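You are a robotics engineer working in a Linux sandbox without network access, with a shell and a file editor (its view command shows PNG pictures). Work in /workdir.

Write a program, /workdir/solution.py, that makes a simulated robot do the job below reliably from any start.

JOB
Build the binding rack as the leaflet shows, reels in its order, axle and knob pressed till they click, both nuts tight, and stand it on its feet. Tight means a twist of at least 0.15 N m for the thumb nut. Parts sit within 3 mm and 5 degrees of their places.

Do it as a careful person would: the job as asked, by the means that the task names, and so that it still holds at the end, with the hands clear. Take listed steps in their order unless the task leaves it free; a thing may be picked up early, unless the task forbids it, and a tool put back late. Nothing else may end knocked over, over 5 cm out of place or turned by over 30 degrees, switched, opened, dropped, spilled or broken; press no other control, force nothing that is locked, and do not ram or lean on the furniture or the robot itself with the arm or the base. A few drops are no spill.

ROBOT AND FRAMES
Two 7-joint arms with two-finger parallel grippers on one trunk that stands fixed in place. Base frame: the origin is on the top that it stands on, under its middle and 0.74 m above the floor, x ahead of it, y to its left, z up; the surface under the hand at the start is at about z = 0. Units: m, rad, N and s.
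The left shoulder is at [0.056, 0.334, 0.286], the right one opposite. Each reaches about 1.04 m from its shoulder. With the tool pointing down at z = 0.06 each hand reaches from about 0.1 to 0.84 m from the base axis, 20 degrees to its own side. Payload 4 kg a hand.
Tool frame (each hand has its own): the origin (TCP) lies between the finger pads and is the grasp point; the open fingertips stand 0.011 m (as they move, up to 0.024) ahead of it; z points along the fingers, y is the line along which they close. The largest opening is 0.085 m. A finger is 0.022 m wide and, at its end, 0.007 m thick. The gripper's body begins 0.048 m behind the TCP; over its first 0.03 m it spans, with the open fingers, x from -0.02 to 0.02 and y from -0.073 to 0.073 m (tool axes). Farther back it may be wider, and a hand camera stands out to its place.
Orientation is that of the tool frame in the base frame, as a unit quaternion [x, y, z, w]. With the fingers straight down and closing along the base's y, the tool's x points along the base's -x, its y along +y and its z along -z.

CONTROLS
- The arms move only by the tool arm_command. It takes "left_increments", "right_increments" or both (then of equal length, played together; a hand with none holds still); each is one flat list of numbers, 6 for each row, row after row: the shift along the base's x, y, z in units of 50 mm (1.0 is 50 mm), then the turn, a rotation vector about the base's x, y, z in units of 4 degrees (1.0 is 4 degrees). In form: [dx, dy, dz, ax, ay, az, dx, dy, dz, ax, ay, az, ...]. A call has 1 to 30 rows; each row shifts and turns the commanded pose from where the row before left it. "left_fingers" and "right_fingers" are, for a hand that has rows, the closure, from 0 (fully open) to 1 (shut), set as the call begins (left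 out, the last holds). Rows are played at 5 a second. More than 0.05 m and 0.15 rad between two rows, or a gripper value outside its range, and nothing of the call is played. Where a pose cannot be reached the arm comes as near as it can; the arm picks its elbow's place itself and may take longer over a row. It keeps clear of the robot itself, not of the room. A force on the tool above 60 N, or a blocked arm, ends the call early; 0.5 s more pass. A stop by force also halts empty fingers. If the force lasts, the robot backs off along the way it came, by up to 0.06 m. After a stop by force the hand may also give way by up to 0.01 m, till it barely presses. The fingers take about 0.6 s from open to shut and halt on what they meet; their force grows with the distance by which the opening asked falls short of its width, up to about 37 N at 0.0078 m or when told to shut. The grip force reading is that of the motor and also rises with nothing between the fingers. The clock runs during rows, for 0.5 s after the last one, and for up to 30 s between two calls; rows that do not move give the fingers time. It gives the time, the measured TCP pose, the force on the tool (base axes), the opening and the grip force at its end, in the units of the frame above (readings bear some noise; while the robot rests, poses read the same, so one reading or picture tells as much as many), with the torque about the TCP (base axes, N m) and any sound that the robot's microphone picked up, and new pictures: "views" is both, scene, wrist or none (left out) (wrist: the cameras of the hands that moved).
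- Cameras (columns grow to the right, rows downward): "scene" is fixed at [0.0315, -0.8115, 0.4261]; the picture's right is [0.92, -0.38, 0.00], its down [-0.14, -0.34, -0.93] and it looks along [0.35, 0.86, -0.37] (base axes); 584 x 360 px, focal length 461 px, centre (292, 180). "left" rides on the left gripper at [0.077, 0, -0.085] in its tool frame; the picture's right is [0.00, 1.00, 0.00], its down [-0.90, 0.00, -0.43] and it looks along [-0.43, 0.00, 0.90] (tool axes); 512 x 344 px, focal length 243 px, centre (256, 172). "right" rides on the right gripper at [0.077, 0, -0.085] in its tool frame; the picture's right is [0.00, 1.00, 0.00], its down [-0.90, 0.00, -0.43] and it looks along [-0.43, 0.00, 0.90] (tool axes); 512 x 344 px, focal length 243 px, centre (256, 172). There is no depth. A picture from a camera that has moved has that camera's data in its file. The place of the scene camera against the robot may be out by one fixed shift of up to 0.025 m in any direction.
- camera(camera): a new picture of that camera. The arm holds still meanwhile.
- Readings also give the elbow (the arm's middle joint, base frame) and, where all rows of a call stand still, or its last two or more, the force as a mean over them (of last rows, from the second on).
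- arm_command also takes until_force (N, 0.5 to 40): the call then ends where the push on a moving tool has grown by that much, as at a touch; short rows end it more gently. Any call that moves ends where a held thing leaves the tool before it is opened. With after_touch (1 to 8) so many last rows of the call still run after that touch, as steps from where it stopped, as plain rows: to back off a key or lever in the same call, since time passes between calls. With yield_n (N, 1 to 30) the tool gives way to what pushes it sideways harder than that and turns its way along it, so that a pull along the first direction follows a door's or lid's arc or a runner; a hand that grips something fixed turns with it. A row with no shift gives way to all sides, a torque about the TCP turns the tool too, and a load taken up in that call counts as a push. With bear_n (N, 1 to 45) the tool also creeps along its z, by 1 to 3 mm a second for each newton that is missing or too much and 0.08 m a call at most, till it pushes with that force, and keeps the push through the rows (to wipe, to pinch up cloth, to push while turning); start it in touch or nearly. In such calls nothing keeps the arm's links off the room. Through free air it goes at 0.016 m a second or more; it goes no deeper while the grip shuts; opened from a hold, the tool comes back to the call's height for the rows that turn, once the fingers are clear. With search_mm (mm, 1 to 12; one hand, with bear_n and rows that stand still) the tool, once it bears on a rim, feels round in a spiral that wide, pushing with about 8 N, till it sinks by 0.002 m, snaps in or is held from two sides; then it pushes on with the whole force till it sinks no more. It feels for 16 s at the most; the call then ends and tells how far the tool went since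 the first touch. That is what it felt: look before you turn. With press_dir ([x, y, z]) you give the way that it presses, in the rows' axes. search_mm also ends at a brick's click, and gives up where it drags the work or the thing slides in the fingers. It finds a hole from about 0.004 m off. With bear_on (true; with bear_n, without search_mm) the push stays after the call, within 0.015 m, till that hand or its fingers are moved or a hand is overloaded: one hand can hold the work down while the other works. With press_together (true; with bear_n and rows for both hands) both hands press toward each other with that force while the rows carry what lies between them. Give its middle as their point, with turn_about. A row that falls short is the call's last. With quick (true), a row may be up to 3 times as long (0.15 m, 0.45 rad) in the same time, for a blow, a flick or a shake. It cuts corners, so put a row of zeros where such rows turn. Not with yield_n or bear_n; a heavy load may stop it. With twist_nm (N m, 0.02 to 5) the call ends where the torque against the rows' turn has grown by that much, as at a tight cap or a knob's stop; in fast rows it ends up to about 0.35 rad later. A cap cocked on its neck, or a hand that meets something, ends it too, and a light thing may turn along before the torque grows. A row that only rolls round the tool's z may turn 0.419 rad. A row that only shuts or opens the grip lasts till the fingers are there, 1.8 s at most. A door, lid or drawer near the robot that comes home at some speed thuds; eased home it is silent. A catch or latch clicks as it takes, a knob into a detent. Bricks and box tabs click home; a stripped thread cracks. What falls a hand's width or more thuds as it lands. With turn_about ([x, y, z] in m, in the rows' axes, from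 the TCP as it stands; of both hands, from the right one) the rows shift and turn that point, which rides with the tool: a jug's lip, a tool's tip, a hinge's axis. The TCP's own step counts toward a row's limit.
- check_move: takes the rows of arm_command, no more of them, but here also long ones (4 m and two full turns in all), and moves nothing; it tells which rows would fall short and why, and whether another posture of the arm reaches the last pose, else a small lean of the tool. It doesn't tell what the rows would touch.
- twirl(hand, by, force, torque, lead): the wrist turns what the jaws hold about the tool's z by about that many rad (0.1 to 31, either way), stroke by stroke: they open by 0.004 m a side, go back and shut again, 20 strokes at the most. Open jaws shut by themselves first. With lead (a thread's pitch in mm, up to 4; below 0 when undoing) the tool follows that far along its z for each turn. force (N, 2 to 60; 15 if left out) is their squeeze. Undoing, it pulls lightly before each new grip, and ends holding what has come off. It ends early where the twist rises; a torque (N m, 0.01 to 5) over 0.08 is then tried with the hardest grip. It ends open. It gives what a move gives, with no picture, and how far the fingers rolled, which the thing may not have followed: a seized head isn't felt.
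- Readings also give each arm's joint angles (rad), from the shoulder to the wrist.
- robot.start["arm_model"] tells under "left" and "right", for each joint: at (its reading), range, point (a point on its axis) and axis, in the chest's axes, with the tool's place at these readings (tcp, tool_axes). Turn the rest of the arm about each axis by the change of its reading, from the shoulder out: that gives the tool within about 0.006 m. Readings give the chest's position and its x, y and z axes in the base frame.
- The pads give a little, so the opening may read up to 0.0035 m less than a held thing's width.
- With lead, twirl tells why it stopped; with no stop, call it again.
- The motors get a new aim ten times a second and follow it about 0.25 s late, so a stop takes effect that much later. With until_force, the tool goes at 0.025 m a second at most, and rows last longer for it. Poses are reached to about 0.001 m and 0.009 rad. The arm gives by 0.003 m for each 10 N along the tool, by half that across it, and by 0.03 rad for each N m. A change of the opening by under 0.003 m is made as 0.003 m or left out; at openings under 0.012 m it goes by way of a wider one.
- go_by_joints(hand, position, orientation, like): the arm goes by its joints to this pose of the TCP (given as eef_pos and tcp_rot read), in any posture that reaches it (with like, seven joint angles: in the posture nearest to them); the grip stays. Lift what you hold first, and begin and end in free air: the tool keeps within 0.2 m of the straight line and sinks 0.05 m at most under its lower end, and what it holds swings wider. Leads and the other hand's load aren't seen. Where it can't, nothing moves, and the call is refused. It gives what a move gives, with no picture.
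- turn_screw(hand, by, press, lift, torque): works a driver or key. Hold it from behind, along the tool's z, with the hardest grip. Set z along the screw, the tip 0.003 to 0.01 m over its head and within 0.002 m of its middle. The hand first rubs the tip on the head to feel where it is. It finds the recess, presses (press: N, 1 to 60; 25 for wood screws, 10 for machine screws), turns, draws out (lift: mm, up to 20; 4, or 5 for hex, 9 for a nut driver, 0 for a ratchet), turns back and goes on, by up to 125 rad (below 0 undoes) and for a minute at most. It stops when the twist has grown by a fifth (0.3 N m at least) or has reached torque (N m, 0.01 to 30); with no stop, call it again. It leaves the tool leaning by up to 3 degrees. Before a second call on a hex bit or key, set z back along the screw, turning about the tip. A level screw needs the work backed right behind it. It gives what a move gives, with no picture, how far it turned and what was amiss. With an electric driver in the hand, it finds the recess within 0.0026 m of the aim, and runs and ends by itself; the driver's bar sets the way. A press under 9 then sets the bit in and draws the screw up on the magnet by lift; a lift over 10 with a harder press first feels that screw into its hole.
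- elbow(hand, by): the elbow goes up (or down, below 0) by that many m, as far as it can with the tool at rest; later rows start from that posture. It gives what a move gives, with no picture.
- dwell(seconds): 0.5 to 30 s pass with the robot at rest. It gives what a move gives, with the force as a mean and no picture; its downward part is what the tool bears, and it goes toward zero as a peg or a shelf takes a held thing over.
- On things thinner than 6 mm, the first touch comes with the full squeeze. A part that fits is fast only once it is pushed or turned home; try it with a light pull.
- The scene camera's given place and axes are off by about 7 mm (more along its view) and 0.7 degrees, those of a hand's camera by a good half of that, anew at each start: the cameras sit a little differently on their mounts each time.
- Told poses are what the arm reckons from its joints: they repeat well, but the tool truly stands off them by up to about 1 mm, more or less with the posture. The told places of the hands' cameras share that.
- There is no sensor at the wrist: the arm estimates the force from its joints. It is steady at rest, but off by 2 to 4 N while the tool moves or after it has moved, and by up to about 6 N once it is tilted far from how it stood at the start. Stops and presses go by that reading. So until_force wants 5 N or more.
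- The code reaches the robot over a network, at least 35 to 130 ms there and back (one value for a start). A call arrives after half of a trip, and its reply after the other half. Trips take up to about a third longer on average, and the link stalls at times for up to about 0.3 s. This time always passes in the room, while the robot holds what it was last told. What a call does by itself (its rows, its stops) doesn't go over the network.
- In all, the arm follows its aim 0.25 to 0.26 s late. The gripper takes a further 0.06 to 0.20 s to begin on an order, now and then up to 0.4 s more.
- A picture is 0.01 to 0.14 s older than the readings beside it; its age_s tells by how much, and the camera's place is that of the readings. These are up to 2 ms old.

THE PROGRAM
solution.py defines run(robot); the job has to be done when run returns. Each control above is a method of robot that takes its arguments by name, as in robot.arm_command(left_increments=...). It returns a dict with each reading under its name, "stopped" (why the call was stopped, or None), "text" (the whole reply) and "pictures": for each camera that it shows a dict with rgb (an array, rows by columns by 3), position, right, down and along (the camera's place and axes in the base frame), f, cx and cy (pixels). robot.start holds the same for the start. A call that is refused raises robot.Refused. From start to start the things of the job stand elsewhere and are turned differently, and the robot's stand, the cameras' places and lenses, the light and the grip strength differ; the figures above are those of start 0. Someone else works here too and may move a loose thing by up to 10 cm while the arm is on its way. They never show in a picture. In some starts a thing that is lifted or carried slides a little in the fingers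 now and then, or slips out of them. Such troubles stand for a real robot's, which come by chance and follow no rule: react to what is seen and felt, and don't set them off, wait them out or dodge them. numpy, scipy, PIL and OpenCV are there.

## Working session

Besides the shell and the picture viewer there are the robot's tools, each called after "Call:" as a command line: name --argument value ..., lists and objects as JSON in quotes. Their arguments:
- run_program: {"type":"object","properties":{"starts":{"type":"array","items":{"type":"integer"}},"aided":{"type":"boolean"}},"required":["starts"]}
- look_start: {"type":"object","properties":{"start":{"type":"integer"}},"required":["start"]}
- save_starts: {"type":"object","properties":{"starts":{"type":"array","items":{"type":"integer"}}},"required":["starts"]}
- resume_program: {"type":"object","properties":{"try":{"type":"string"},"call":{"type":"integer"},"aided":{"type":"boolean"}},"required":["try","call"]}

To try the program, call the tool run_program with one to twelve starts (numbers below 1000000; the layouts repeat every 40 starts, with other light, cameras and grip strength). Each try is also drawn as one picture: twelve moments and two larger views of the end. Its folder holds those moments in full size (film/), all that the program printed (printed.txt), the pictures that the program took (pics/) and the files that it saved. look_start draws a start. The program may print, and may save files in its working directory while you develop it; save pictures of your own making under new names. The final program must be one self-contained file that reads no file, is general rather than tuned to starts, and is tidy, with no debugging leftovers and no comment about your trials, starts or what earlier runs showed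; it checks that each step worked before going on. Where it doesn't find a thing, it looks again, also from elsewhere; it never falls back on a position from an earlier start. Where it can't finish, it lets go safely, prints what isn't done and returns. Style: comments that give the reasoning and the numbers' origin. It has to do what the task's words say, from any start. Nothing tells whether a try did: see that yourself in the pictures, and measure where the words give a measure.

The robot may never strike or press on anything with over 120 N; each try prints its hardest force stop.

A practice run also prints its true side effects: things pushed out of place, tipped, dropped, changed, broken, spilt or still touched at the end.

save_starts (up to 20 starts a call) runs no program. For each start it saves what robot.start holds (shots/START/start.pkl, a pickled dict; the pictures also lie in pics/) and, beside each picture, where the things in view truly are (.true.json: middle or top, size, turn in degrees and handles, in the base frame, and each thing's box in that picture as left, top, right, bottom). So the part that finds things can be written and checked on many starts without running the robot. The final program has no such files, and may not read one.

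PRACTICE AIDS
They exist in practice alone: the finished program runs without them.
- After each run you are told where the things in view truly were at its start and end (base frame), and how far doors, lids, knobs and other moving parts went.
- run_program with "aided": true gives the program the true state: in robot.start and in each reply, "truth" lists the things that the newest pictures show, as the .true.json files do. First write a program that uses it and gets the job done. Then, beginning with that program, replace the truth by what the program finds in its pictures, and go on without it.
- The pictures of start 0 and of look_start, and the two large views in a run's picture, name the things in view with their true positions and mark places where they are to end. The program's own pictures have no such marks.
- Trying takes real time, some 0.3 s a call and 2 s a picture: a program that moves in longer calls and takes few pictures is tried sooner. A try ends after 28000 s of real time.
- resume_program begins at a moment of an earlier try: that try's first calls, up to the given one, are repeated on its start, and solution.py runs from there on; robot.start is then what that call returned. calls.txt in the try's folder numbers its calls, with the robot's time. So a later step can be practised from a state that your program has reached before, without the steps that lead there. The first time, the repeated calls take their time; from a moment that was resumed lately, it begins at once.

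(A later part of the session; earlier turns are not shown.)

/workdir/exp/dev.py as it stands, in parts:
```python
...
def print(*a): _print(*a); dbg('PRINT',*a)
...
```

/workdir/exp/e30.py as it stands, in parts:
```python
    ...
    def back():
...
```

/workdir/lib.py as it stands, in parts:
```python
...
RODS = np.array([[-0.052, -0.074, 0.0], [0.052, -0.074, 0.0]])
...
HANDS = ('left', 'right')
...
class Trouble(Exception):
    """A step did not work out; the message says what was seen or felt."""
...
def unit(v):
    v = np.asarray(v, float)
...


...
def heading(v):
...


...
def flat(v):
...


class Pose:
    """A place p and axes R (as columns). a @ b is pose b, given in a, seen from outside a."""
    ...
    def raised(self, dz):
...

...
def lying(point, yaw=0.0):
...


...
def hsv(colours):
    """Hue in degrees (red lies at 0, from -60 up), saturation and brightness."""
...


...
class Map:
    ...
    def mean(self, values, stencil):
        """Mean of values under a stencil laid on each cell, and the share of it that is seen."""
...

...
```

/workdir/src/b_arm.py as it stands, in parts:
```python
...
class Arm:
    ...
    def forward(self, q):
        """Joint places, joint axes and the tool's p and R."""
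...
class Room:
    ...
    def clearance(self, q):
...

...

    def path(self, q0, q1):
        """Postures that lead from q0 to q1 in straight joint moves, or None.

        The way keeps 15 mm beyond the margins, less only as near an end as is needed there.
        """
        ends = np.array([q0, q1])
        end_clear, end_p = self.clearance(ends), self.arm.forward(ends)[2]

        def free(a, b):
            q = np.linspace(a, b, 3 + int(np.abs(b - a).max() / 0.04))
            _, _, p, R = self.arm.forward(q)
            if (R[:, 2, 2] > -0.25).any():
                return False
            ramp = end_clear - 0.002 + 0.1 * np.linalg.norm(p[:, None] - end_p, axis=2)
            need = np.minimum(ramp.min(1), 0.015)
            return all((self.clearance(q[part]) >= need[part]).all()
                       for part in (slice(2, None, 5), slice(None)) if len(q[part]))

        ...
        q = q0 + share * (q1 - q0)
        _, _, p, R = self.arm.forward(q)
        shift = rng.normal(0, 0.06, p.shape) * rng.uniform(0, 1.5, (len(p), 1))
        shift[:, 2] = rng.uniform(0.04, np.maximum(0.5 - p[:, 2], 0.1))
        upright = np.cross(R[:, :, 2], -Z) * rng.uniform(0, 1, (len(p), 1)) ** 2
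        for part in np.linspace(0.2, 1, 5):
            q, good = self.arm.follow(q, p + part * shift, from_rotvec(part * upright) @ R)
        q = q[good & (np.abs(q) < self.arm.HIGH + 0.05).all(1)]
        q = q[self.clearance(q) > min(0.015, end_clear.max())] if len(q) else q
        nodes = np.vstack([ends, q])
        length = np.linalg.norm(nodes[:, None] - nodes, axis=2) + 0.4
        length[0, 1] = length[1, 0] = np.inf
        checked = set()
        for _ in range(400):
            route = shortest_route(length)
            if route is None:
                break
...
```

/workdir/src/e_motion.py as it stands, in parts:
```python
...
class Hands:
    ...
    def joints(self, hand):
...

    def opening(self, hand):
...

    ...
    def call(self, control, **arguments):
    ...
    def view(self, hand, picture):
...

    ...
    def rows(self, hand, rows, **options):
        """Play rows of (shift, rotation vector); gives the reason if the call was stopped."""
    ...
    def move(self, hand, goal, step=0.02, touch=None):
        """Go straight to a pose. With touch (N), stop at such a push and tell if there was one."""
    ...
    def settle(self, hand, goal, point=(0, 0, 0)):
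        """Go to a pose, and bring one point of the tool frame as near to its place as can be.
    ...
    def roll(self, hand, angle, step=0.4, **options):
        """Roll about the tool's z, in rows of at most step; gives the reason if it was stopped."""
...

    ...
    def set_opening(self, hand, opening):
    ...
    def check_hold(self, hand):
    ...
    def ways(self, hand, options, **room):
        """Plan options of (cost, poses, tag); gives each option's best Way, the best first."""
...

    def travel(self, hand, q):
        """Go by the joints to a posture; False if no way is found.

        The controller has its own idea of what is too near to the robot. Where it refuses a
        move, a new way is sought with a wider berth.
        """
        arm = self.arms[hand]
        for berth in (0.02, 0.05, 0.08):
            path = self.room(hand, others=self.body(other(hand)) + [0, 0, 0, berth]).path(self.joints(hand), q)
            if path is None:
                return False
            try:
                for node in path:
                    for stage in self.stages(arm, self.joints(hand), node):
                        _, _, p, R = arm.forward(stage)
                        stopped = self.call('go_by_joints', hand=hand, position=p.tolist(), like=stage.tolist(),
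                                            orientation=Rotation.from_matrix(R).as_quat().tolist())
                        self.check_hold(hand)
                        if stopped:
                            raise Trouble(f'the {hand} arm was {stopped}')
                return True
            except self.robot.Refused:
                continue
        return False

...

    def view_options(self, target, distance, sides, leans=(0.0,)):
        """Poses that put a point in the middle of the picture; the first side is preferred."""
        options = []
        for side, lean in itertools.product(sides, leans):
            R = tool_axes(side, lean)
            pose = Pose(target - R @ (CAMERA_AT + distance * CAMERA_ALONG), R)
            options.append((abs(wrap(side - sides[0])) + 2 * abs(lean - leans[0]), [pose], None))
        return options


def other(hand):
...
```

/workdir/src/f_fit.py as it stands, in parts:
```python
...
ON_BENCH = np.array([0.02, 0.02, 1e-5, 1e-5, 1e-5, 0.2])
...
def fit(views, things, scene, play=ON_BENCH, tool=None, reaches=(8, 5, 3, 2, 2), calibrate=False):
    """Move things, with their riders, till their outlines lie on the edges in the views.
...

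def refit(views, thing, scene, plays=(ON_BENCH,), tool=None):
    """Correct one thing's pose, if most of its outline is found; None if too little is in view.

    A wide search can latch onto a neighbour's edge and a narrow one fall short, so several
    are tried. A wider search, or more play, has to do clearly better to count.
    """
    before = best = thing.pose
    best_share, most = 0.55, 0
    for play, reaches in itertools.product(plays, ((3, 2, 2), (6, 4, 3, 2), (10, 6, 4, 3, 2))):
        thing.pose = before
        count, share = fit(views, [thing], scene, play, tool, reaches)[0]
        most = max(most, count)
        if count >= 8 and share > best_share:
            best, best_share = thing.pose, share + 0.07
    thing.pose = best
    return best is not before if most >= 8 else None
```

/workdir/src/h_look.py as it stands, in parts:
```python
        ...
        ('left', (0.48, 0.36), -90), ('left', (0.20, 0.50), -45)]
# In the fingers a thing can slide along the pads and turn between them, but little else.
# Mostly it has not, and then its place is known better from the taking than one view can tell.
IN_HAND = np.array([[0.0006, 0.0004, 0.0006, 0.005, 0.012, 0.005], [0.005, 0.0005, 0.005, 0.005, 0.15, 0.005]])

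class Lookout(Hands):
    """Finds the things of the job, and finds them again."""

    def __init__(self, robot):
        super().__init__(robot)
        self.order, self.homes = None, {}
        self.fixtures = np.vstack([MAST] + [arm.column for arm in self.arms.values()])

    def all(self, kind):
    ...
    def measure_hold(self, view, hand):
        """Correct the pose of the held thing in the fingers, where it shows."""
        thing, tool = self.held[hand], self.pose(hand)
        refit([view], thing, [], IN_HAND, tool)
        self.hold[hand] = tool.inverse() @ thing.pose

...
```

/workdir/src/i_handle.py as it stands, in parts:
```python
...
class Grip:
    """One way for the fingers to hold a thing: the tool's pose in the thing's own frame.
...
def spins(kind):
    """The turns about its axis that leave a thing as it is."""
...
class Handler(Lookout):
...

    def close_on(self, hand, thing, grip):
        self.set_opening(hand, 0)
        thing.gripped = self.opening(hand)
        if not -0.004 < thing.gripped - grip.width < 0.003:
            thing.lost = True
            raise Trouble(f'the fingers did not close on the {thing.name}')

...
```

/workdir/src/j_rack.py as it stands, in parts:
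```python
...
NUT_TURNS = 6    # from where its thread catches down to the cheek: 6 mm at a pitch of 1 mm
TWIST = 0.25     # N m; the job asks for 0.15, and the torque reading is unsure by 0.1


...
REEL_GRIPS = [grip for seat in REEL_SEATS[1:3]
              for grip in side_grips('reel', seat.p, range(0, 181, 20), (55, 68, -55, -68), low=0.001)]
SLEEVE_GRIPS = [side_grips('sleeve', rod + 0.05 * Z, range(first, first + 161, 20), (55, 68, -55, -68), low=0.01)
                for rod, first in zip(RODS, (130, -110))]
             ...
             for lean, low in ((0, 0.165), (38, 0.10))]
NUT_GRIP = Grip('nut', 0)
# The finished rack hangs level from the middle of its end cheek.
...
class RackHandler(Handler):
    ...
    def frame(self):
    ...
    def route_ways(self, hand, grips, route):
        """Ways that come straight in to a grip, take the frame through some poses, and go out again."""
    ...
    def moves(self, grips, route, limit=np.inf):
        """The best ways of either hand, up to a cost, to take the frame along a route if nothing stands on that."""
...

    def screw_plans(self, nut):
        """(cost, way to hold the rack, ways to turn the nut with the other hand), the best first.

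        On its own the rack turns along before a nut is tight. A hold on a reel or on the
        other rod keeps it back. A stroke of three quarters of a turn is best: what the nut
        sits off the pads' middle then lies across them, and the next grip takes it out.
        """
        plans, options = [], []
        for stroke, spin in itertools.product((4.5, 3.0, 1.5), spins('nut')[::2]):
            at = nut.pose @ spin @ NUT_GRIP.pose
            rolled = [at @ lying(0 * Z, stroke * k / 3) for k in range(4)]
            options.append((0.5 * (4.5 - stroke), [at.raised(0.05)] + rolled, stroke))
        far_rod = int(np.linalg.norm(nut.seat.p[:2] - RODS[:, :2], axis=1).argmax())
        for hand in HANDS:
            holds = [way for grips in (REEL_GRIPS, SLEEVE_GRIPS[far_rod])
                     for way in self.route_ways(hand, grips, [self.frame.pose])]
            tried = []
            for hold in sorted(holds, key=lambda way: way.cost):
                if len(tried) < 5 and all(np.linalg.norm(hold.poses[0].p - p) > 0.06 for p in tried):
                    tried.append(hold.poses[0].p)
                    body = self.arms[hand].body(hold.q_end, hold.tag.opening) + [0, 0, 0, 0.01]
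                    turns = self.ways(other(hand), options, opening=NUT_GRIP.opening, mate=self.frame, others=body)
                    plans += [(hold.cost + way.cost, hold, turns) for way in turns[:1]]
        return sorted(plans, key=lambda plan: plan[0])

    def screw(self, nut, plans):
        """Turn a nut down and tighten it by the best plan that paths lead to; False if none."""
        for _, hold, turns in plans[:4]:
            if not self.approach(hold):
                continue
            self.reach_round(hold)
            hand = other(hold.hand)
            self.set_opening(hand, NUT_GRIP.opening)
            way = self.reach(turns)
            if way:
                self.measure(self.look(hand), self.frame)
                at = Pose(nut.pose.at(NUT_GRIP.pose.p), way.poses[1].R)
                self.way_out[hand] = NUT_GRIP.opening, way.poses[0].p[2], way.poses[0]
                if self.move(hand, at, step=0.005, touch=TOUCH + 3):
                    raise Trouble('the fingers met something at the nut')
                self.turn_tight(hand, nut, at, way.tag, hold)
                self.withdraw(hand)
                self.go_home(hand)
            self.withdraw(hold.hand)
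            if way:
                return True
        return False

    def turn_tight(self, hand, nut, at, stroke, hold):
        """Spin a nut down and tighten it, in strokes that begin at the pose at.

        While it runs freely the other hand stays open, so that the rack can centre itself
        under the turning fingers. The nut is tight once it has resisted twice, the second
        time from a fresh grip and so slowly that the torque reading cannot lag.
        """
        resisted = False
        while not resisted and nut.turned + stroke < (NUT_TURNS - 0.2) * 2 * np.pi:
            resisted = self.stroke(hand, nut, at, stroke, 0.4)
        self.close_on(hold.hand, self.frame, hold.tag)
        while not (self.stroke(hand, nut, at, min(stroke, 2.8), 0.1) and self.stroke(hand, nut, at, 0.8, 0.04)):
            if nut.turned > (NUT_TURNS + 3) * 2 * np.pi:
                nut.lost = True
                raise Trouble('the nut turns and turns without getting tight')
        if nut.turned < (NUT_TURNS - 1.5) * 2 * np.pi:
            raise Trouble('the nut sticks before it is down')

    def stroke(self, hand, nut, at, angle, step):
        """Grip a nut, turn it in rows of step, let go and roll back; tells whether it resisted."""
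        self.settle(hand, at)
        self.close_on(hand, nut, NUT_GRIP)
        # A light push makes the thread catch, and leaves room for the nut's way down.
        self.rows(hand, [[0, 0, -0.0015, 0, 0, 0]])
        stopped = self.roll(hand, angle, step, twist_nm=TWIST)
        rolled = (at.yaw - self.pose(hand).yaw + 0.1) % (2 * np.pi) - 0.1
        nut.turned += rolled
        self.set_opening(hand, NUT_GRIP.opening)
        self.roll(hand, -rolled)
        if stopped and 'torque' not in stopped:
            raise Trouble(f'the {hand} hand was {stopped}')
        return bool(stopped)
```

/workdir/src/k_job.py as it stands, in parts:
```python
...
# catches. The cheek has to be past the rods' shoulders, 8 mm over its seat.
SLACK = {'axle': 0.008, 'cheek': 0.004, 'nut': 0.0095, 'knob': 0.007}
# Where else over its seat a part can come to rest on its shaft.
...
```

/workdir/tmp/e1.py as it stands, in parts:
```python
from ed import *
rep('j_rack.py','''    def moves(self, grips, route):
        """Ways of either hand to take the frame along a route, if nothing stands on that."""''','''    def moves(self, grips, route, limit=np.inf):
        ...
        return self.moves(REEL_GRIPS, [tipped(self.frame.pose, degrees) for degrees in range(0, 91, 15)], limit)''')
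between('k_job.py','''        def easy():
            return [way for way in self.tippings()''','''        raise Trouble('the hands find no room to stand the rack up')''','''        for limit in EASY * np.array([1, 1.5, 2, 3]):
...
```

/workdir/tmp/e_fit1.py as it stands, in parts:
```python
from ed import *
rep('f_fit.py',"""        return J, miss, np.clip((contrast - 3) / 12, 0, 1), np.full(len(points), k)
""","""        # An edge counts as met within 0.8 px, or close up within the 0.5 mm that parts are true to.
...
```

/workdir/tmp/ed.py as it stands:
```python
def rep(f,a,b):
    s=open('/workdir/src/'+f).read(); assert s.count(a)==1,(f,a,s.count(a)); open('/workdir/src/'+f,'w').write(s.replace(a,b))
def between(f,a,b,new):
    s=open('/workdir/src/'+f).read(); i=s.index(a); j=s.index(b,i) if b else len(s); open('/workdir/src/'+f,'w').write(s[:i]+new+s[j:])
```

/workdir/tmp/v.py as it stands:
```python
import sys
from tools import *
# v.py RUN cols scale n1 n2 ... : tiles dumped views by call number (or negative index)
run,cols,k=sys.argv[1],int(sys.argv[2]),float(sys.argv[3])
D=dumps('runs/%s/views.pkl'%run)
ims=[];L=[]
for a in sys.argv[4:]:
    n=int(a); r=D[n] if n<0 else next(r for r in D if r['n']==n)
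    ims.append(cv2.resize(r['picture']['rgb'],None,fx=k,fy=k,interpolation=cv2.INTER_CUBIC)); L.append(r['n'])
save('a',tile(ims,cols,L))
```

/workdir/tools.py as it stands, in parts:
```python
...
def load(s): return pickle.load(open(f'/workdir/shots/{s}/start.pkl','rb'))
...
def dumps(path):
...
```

```bash
cd /workdir/tmp && cat > e_1.py <<'EOF'
from ed import *
# ---- paths
rep('b_arm.py','''    def path(self, q0, q1):
        """Postures that lead from q0 to q1 in straight joint moves, or None.

        The way keeps 15 mm beyond the margins, less only as near an end as is needed there.
''','''    def path(self, q0, q1, spare=0.015):
        """Postures that lead from q0 to q1 in straight joint moves, or None.

        The way keeps spare room beyond the margins, less only as near an end as is needed there.
''')
rep('b_arm.py','need = np.minimum(ramp.min(1), 0.015)','need = np.minimum(ramp.min(1), spare)')
rep('b_arm.py','q = q[self.clearance(q) > min(0.015, end_clear.max())]','q = q[self.clearance(q) > min(spare, end_clear.max())]')
between('e_motion.py','    def travel(self, hand, q):','    def view_options','''    def travel(self, hand, q, tight=False):
        """Go by the joints to a posture; False if no way is found.

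        Unless things are tight, the way gives everything a berth, the other arm a wide one.
        """
        room = self.room(hand, others=self.body(other(hand)) + (0, 0, 0, 0 if tight else 0.02))
        path = room.path(self.joints(hand), q, *[0.004] * tight)
        for node in path or []:
            self.move_joints(hand, self.joints(hand), node)
        return path is not None

    def move_joints(self, hand, q0, q1):
        """One straight move of the joints.

        go_by_joints takes a detour where the tool would stray 0.2 m from its line or sink
        0.05 m under its lower end, and refuses some moves. So a move is halved till it keeps
        well within those bounds and is accepted; a short one can also be made in rows.
        """
        _, _, p, R = self.arms[hand].forward(np.linspace(q0, q1, 11))
        strays = np.linalg.norm(p - np.linspace(p[0], p[-1], 11), axis=1).max()
        if strays < 0.1 and p[:, 2].min() > min(p[0, 2], p[-1, 2]) - 0.025:
            try:
                stopped = self.call('go_by_joints', hand=hand, position=p[-1].tolist(), like=q1.tolist(),
                                    orientation=Rotation.from_matrix(R[-1]).as_quat().tolist())
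            except self.robot.Refused:
                if np.abs(q1 - q0).max() < 0.25:
                    self.move(hand, Pose(p[-1], R[-1]))
                    return
            else:
                self.check_hold(hand)
                if stopped:
                    raise Trouble(f'the {hand} arm was {stopped}')
                return
        self.move_joints(hand, q0, (q0 + q1) / 2)
        self.move_joints(hand, (q0 + q1) / 2, q1)

    def reach(self, ways):
        """Go to the first pose of the best of these ways that a path leads to, if any."""
        tries = [(way, False) for way in ways[:6]] + [(way, True) for way in ways[:2]]
        return next((way for way, tight in tries if self.travel(way.hand, way.q, tight)), None)

''')
# ---- fits
between('f_fit.py','def refit(',None,'''def refit(views, thing, scene, guesses=None, tool=None):
    """Correct one thing's pose, if most of its outline is found; None if too little is in view.

    guesses are (pose to set out from, play, by how much it has to beat those before it).
    A wide search can latch onto a neighbour's edge and a narrow one fall short, so each
    guess gets several. Parts on a crowded frame hide and shade each other's edges.
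    """
    before = best = thing.pose
    least, best_share, most = 0.45 if len(thing.riders) > 5 else 0.55, -1, 0
    for (pose, play, lead), reaches in itertools.product(
            guesses or [(before, ON_BENCH, 0.07)], ((3, 2, 2), (6, 4, 3, 2), (10, 6, 4, 3, 2))):
        thing.pose = pose
        count, share = fit(views, [thing], scene, play, tool, reaches)[0]
        most = max(most, count)
        if count >= 8 and share > max(least, best_share + lead):
            best, best_share = thing.pose, share
    thing.pose = best
    return best is not before if most >= 8 else None


''')
between('h_look.py','# In the fingers a thing can slide','class Lookout','''# Play in the fingers, in level axes with y along their closing. Mostly a thing sits as it was
# taken, which is known better than one view can tell. Its weight can pull it some way down
# the pads, and a knock can shift or turn it between them.
SNUG = np.array([0.0006, 0.0004, 0.0006, 0.005, 0.012, 0.005])
SLID = np.array([0.0008, 0.0005, 0.005, 0.005, 0.015, 0.005])
KNOCKED = np.array([0.005, 0.0005, 0.005, 0.005, 0.15, 0.005])


''')
rep('h_look.py','''        refit([view], thing, [], IN_HAND, tool)
''','''        guesses = ([(thing.pose, SNUG, 0.07)] + [(thing.pose.raised(-dz), SLID, 0.07) for dz in (0, 0.006, 0.012)]
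                   + [(thing.pose, KNOCKED, 0.2)])
        refit([view], thing, [], guesses, lying(tool.p, heading(tool.R[:, 1]) + np.pi / 2))
''')
# ---- nuts
rep('j_rack.py',"TWIST = 0.25     # N m; the job asks for 0.15, and the torque reading is unsure by 0.1\n","")
rep('j_rack.py',"NUT_GRIP = Grip('nut', 0)","NUT_GRIP = Grip('nut', 0, low=0.0045)")
between('j_rack.py','    def screw_plans(self, nut):','    def screw(self','''    def screw_plans(self, nut):
        """(cost, way to hold the rack, ways to turn the nut with the other hand).

        On its own the rack turns along before a nut is tight. A hold on a reel or on the
        other rod keeps it back. A stroke of three quarters of a turn is best: what the nut
        sits off the pads' middle then lies across them, and the next grip takes it out.
        """
        plans, options = [], []
        for stroke, spin in itertools.product((4.5, 3.0, 1.5), spins('nut')[::2]):
            at = nut.pose @ spin @ NUT_GRIP.pose
            rolled = [at @ lying(0 * Z, stroke * k / 3) for k in range(4)]
            options.append((0.5 * (4.5 - stroke), [at.raised(0.05)] + rolled, stroke))
        far_rod = int(np.linalg.norm(nut.seat.p[:2] - RODS[:, :2], axis=1).argmax())
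        for hand in HANDS:
            holds = [way for grips in (REEL_GRIPS, SLEEVE_GRIPS[far_rod])
                     for way in self.route_ways(hand, grips, [self.frame.pose])]
            tried = []
            for hold in sorted(holds, key=lambda way: way.cost + self.slipperiness(way, nut)):
                if len(tried) < 6 and all(np.linalg.norm(hold.poses[0].p - p) > 0.06 for p in tried):
                    tried.append(hold.poses[0].p)
                    body = self.arms[hand].body(hold.q_end, hold.tag.opening) + [0, 0, 0, 0.01]
                    turns = self.ways(other(hand), options, opening=NUT_GRIP.opening, mate=self.frame, others=body)
                    plans += [(hold.cost + way.cost, hold, turns) for way in turns[:1]]
        return sorted(plans, key=lambda plan: plan[0] + self.slipperiness(plan[1], nut))

    @staticmethod
    def slipperiness(hold, nut):
        """A cost for a hold that the rack, turning about the nut, would slide along and not push on."""
        tool = hold.poses[1]
        return 1.5 * (tool.R[:, 1] @ unit(flat(tool.p - nut.pose.p))) ** 2

''')
between('j_rack.py','    def turn_tight(',None,'''    def turn_tight(self, hand, nut, at, stroke, hold):
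        """Spin a nut down and tighten it, in strokes that begin at the pose at.

        While it runs freely the other hand stays open, so that the rack can centre itself
        under the turning fingers.
        """
        stopped = None
        while not stopped and nut.turned + stroke < (NUT_TURNS - 0.2) * 2 * np.pi:
            with self.stroke(hand, nut, at, 0):
                stopped = self.roll(hand, stroke, twist_nm=0.6)
        self.close_on(hold.hand, self.frame, hold.tag)
        while not self.wrench(hand, nut, at, stroke):
            if nut.turned > (NUT_TURNS + 3) * 2 * np.pi:
                nut.lost = True
                raise Trouble('the nut turns and turns without getting tight')
        if nut.turned < (NUT_TURNS - 0.5) * 2 * np.pi:
            raise Trouble('the nut sticks before it is down')

    def wrench(self, hand, nut, at, stroke):
        """One slow stroke on a nut; tells whether that got it tight.

        The arm's torque reading is too rough to tell. But the nut is an octagon, so fingers
        that turn further than it are forced apart by its corners. Asked for 6 mm less than
        its width they squeeze with 28 N, and on flats 10 mm long it takes 0.28 N m to force
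        them, and more with friction. The job asks for 0.15 N m.
        """
        with self.stroke(hand, nut, at, 0.018):
            least = self.opening(hand)
            for _ in range(int(stroke / 0.2)):
                if stopped := self.roll(hand, 0.2):
                    raise Trouble(f'the {hand} hand was {stopped}')
                least = min(least, self.opening(hand))
                if self.opening(hand) > least + 0.00055:
                    return True
        return False

    @contextlib.contextmanager
    def stroke(self, hand, nut, at, opening):
        """Grip a nut for turning; afterwards count its turn, let go and roll back."""
        self.settle(hand, at)
        self.close_on(hand, nut, NUT_GRIP, opening)
        # A light push makes the thread catch, and leaves room for the nut's way down.
        self.rows(hand, [[0, 0, -0.0015, 0, 0, 0]])
        yield
        rolled = (at.yaw - self.pose(hand).yaw + 0.1) % (2 * np.pi) - 0.1
        nut.turned += rolled
        self.set_opening(hand, NUT_GRIP.opening)
        self.roll(hand, -rolled)


''')
rep('i_handle.py','''    def close_on(self, hand, thing, grip):
        self.set_opening(hand, 0)
        thing.gripped = self.opening(hand)
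        if not -0.004 < thing.gripped - grip.width < 0.003:
            thing.lost = True
''','''    def close_on(self, hand, thing, grip, opening=0):
        self.set_opening(hand, opening)
        thing.gripped = self.opening(hand)
        if not -0.004 < thing.gripped - grip.width < 0.003:
            # A nut that is a turn or more down its thread can only stray with the frame.
            (thing.carrier if thing.turned > 2 * np.pi else thing).lost = True
''')
rep('k_job.py',"'nut': 0.0095","'nut': 0.0085")
EOF
python e_1.py && cd .. && ./build.sh && grep -n "fit(" src/*.py | grep -v "def " | cut -c1-170
```

```text
src/f_fit.py:119:        count, share = fit(views, [thing], scene, play, tool, reaches)[0]
src/g_find.py:167:        count, share = fit(views, [thing], scene, play=ON_BENCH.clip(max=0.001), reaches=(2.5,))[0]
src/g_find.py:196:            count, share = fit(views, [thing], known, reaches=(6, 4, 3, 2))[0]
src/g_find.py:212:                count, share = fit(views, [thing], known + thing.riders, reaches=reaches)[0]
src/g_find.py:222:    fit(views, [leaflet], [], reaches=(10, 6, 4))
src/g_find.py:226:    fit(views, large, large + [leaflet], reaches=(8, 6, 4, 3), calibrate=True)
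src/g_find.py:227:    if fit(views, [leaflet], [], play=ON_BENCH.clip(min=0.002), reaches=(5, 3, 2))[0][1] < 0.5:
src/g_find.py:244:    fit(views, large + small, things + small, reaches=(4, 3, 2, 2), calibrate=True)
src/h_look.py:73:        found = refit([view], thing, self.things)
src/h_look.py:84:        refit([view], thing, [], guesses, lying(tool.p, heading(tool.R[:, 1]) + np.pi / 2))
src/h_look.py:133:                refit(views, carrier or thing, known + thing.riders)
```

```bash
cd /workdir && cat tmp/col.py; ./py - <<'EOF'
from off import *
C=pickle.load(open('tmp/col.pkl','rb'))
print({k:np.shape(v) for k,v in C.items()})
EOF
```

```text
from off import *
import collections
S=collections.defaultdict(list); rng=np.random.default_rng(0)
for d in sorted(glob.glob('runs/025_*')):
    V,_=views_of(d,True)
    for v in V[10:40:2]:
        T=[Thing(k,Pose(p,R),n.split()[0] if k=='reel' else None) for k,n,p,R,l in v.rec['things'] if not l]
        if not T: continue
        B=balanced(v); sp={t:t.balls() for t in T}
        for t in T:
            if t.kind=='leaflet' or t.pose.p[2]>0.03: continue
            hide=np.vstack([sp[o]+(0,0,0,0.002) for o in T if o is not t and not (o.kind in('holder','frame') and t.pose.p[2]>0.001 and t.kind!='holder')])
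            if t.kind in BOARDS:
                P=own_balls(t.kind); P=P[P[:,2]<0.01][:,:3]; P=t.pose.at(P*(1,1,0)+(0,0,t.height))
            else:
                r,h,_=TURNED[t.kind]; n=30; a=rng.uniform(0,7,n); rr=0.75*r*np.sqrt(rng.uniform(0,1,n))
                P=t.pose.at(np.c_[rr*np.cos(a),rr*np.sin(a),rng.uniform(0.2,0.8,n)*h])
            s=v.sees(P,hide)&(np.linalg.norm(P-v.camera.p,axis=1)<0.5)
            if s.any(): S[t.name if t.kind not in BOARDS else 'wood'].append(v.sample(P[s][None],B)[0])
        P=np.c_[rng.uniform(0.05,0.5,300),rng.uniform(-0.35,0.38,300),np.zeros(300)]
        s=v.sees(P,np.vstack(list(sp.values())+[MAST])+(0,0,0,0.006))
        if s.any(): S['bench'].append(v.sample(P[s][None],B)[0])
for k,a in S.items():
    a=np.vstack(a); h,s,b=hsv(a); q=(2,10,50,90,98)
    print('%-12s %6d'%(k,len(a)),'hue',np.percentile(h,q).round(),'sat',np.percentile(s,q).round(2),'bright',np.percentile(b,q).round())
pickle.dump({k:np.vstack(a) for k,a in S.items()},open('tmp/col.pkl','wb'))
{'wood': (8723, 3), 'axle': (1556, 3), 'sleeve': (3099, 3), 'bench': (15431, 3), 'red reel': (1429, 3), 'spacer': (5610, 3), 'nut': (1659, 3), 'knob': (1414, 3), 'purple reel': (1298, 3), 'yellow reel': (742, 3), 'teal reel': (1563, 3)}
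```

```bash
cd /workdir && grep -n "== find\|find ->" runs/025_*/dev.txt | cut -c1-190; ./py - <<'EOF'
from tools import *
D=dumps('runs/025_start4/views.pkl')
print([(r['n'],r['stack'][2:5]) for r in D if 'look_round' in r['stack']])
EOF
```

```text
runs/025_start1/dev.txt:245:== find purple reel [ 0.1554 -0.1844  0.    ] 1
runs/025_start1/dev.txt:253:    find -> [ 0.1261 -0.0987  0.    ]  None est-true [0.1 0.3 0. ] tilt 0 cpu 0
runs/025_start10/dev.txt:86:== find spacer [ 0.2446 -0.2383 -0.    ] 1
runs/025_start10/dev.txt:95:    find -> [ 0.3454 -0.1851 -0.    ]  None est-true [ 0.4  0.9 -0. ] tilt 0 cpu 1
runs/025_start11/dev.txt:60:== find spacer [ 0.3192 -0.2028  0.    ] 1
runs/025_start11/dev.txt:68:    find -> [ 0.3585 -0.1508 -0.    ]  None est-true [-0.5 -0.8 -0. ] tilt 0 cpu 1
runs/025_start12/dev.txt:59:== find spacer [ 0.2234  0.0679 -0.    ] 1
runs/025_start12/dev.txt:67:    find -> [0.1558 0.0726 0.    ]  None est-true [-0.2  0.6  0. ] tilt 0 cpu 1
runs/025_start3/dev.txt:53:== find spacer [ 0.4539  0.2111 -0.    ] 1
runs/025_start3/dev.txt:61:    find -> [0.5017 0.1938 0.    ]  None est-true [0.7 0.8 0. ] tilt 0 cpu 0
runs/025_start3/dev.txt:107:== find red reel [ 0.1375 -0.0623  0.0996] 0
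runs/025_start3/dev.txt:117:    find -> [ 0.1414 -0.0553  0.    ]  None est-true [ 0.4 -0.3  0. ] tilt 0 cpu 0
runs/025_start3/dev.txt:276:== find spacer [ 0.158  -0.2552  0.0429] 0
runs/025_start3/dev.txt:285:    find -> [ 0.162  -0.2507  0.0115] fallen None est-true [-0.1  0.4  0.5] tilt 90 cpu 0
runs/025_start3/dev.txt:527:== find cheek [0.235  0.3065 0.0961] 0
runs/025_start3/dev.txt:535:    find -> [ 0.2377  0.3091 -0.    ]  None est-true [ 0.4  0.1 -0. ] tilt 0 dyaw 0.3 cpu 1
runs/025_start4/dev.txt:233:== find spacer [0.4153 0.1481 0.2481] 0
runs/025_start4/dev.txt:241:    find -> [0.5028 0.2141 0.0115] fallen None est-true [0.6 0.4 0.5] tilt 90 cpu 0
runs/025_start4/dev.txt:287:== find purple reel [ 0.3369 -0.1152  0.1284] 0
runs/025_start4/dev.txt:298:    find -> [ 0.3193 -0.1744  0.    ]  None est-true [ 0.3 -1.4  0. ] tilt 0 cpu 0
runs/025_start5/dev.txt:726:== find frame [ 0.2988 -0.1121 -0.    ] 2
runs/025_start5/dev.txt:774:    find -> [ 0.2894 -0.1005  0.    ]  None est-true [-0.3  0.3  0.5] tilt 0 dyaw 0.3 cpu 4
runs/025_start7/dev.txt:679:== find frame [0.3088 0.1051 0.    ] 2
runs/025_start7/dev.txt:684:    find -> [ 0.3093  0.1061 -0.    ]  None est-true [-0.7  0.5  0.5] tilt 0 dyaw 0.3 cpu 2
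runs/025_start7/dev.txt:694:== find frame [ 0.3093  0.1061 -0.    ] 2
runs/025_start7/dev.txt:699:    find -> [ 0.309   0.1058 -0.    ]  None est-true [-1.   0.5  0.5] tilt 0 dyaw -0.1 cpu 2
runs/025_start7/dev.txt:709:== find frame [ 0.309   0.1058 -0.    ] 2
runs/025_start7/dev.txt:714:    find -> [ 0.3091  0.1059 -0.    ]  None est-true [-0.9  0.6  0.5] tilt 0 dyaw -0.2 cpu 2
runs/025_start7/dev.txt:724:== find frame [ 0.3091  0.1059 -0.    ] 2
runs/025_start7/dev.txt:729:    find -> [ 0.3092  0.1058 -0.    ]  None est-true [-0.8  0.5  0.5] tilt 0 dyaw -0.2 cpu 2
runs/025_start7/dev.txt:739:== find frame [ 0.3092  0.1058 -0.    ] 2
runs/025_start7/dev.txt:744:    find -> [ 0.309   0.1059 -0.    ]  None est-true [-1.   0.6  0.5] tilt 0 dyaw -0.2 cpu 2
runs/025_start8/dev.txt:188:== find teal reel [ 0.0903 -0.2162 -0.    ] 1
runs/025_start8/dev.txt:198:    find -> [ 0.1673 -0.2492  0.    ]  None est-true [ 1.3 -0.2  0. ] tilt 0 cpu 0
[(254, ['look_round', 'searches', 'find']), (257, ['look_round', 'searches', 'find']), (260, ['look_round', 'searches', 'find']), (312, ['look_round', 'searches', 'find']), (315, ['look_round', 'searches', 'find']), (318, ['look_round', 'searches', 'find'])]
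```

```bash
cd /workdir && ./py tmp/v.py 025_start4 2 1.5 254 257 260 312 && ./py - <<'EOF'
from off import *
C=pickle.load(open('tmp/col.pkl','rb'))
L={'wood':((15,0.3,0),(39,0.75,999)),'brown':((-10,0.18,0),(25,1,92)),'nut':((25,0.58,30),(55,1,999)),'knob':((-60,0,0),(360,0.25,60)),
'red':((-13,.3,0),(13,1,999)),'yellow':((34,.3,0),(52,1,999)),'teal':((150,.3,0),(200,1,999)),'purple':((245,.3,0),(295,1,999))}
for k,a in C.items():
    H=np.stack(list(hsv(a)),-1)
    print('%-12s'%k,' '.join('%s %.2f'%(n,((H>=lo)&(H<=hi)).all(-1).mean()) for n,(lo,hi) in L.items()))
EOF
```

```text
wood         wood 0.98 brown 0.02 nut 0.06 knob 0.00 red 0.00 yellow 0.00 teal 0.00 purple 0.00
axle         wood 0.14 brown 0.15 nut 0.01 knob 0.02 red 0.02 yellow 0.02 teal 0.01 purple 0.00
sleeve       wood 0.86 brown 0.89 nut 0.04 knob 0.01 red 0.01 yellow 0.00 teal 0.00 purple 0.00
bench        wood 0.00 brown 0.00 nut 0.00 knob 0.02 red 0.00 yellow 0.00 teal 0.00 purple 0.00
red reel     wood 0.00 brown 0.50 nut 0.02 knob 0.01 red 0.95 yellow 0.01 teal 0.00 purple 0.00
spacer       wood 0.58 brown 0.89 nut 0.00 knob 0.09 red 0.09 yellow 0.00 teal 0.00 purple 0.00
nut          wood 0.07 brown 0.05 nut 0.82 knob 0.00 red 0.00 yellow 0.65 teal 0.00 purple 0.00
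knob         wood 0.00 brown 0.03 nut 0.00 knob 0.82 red 0.00 yellow 0.00 teal 0.00 purple 0.00
purple reel  wood 0.00 brown 0.01 nut 0.00 knob 0.01 red 0.00 yellow 0.00 teal 0.00 purple 0.94
yellow reel  wood 0.23 brown 0.00 nut 0.97 knob 0.00 red 0.00 yellow 0.98 teal 0.00 purple 0.00
teal reel    wood 0.00 brown 0.00 nut 0.00 knob 0.02 red 0.00 yellow 0.00 teal 0.97 purple 0.00
```

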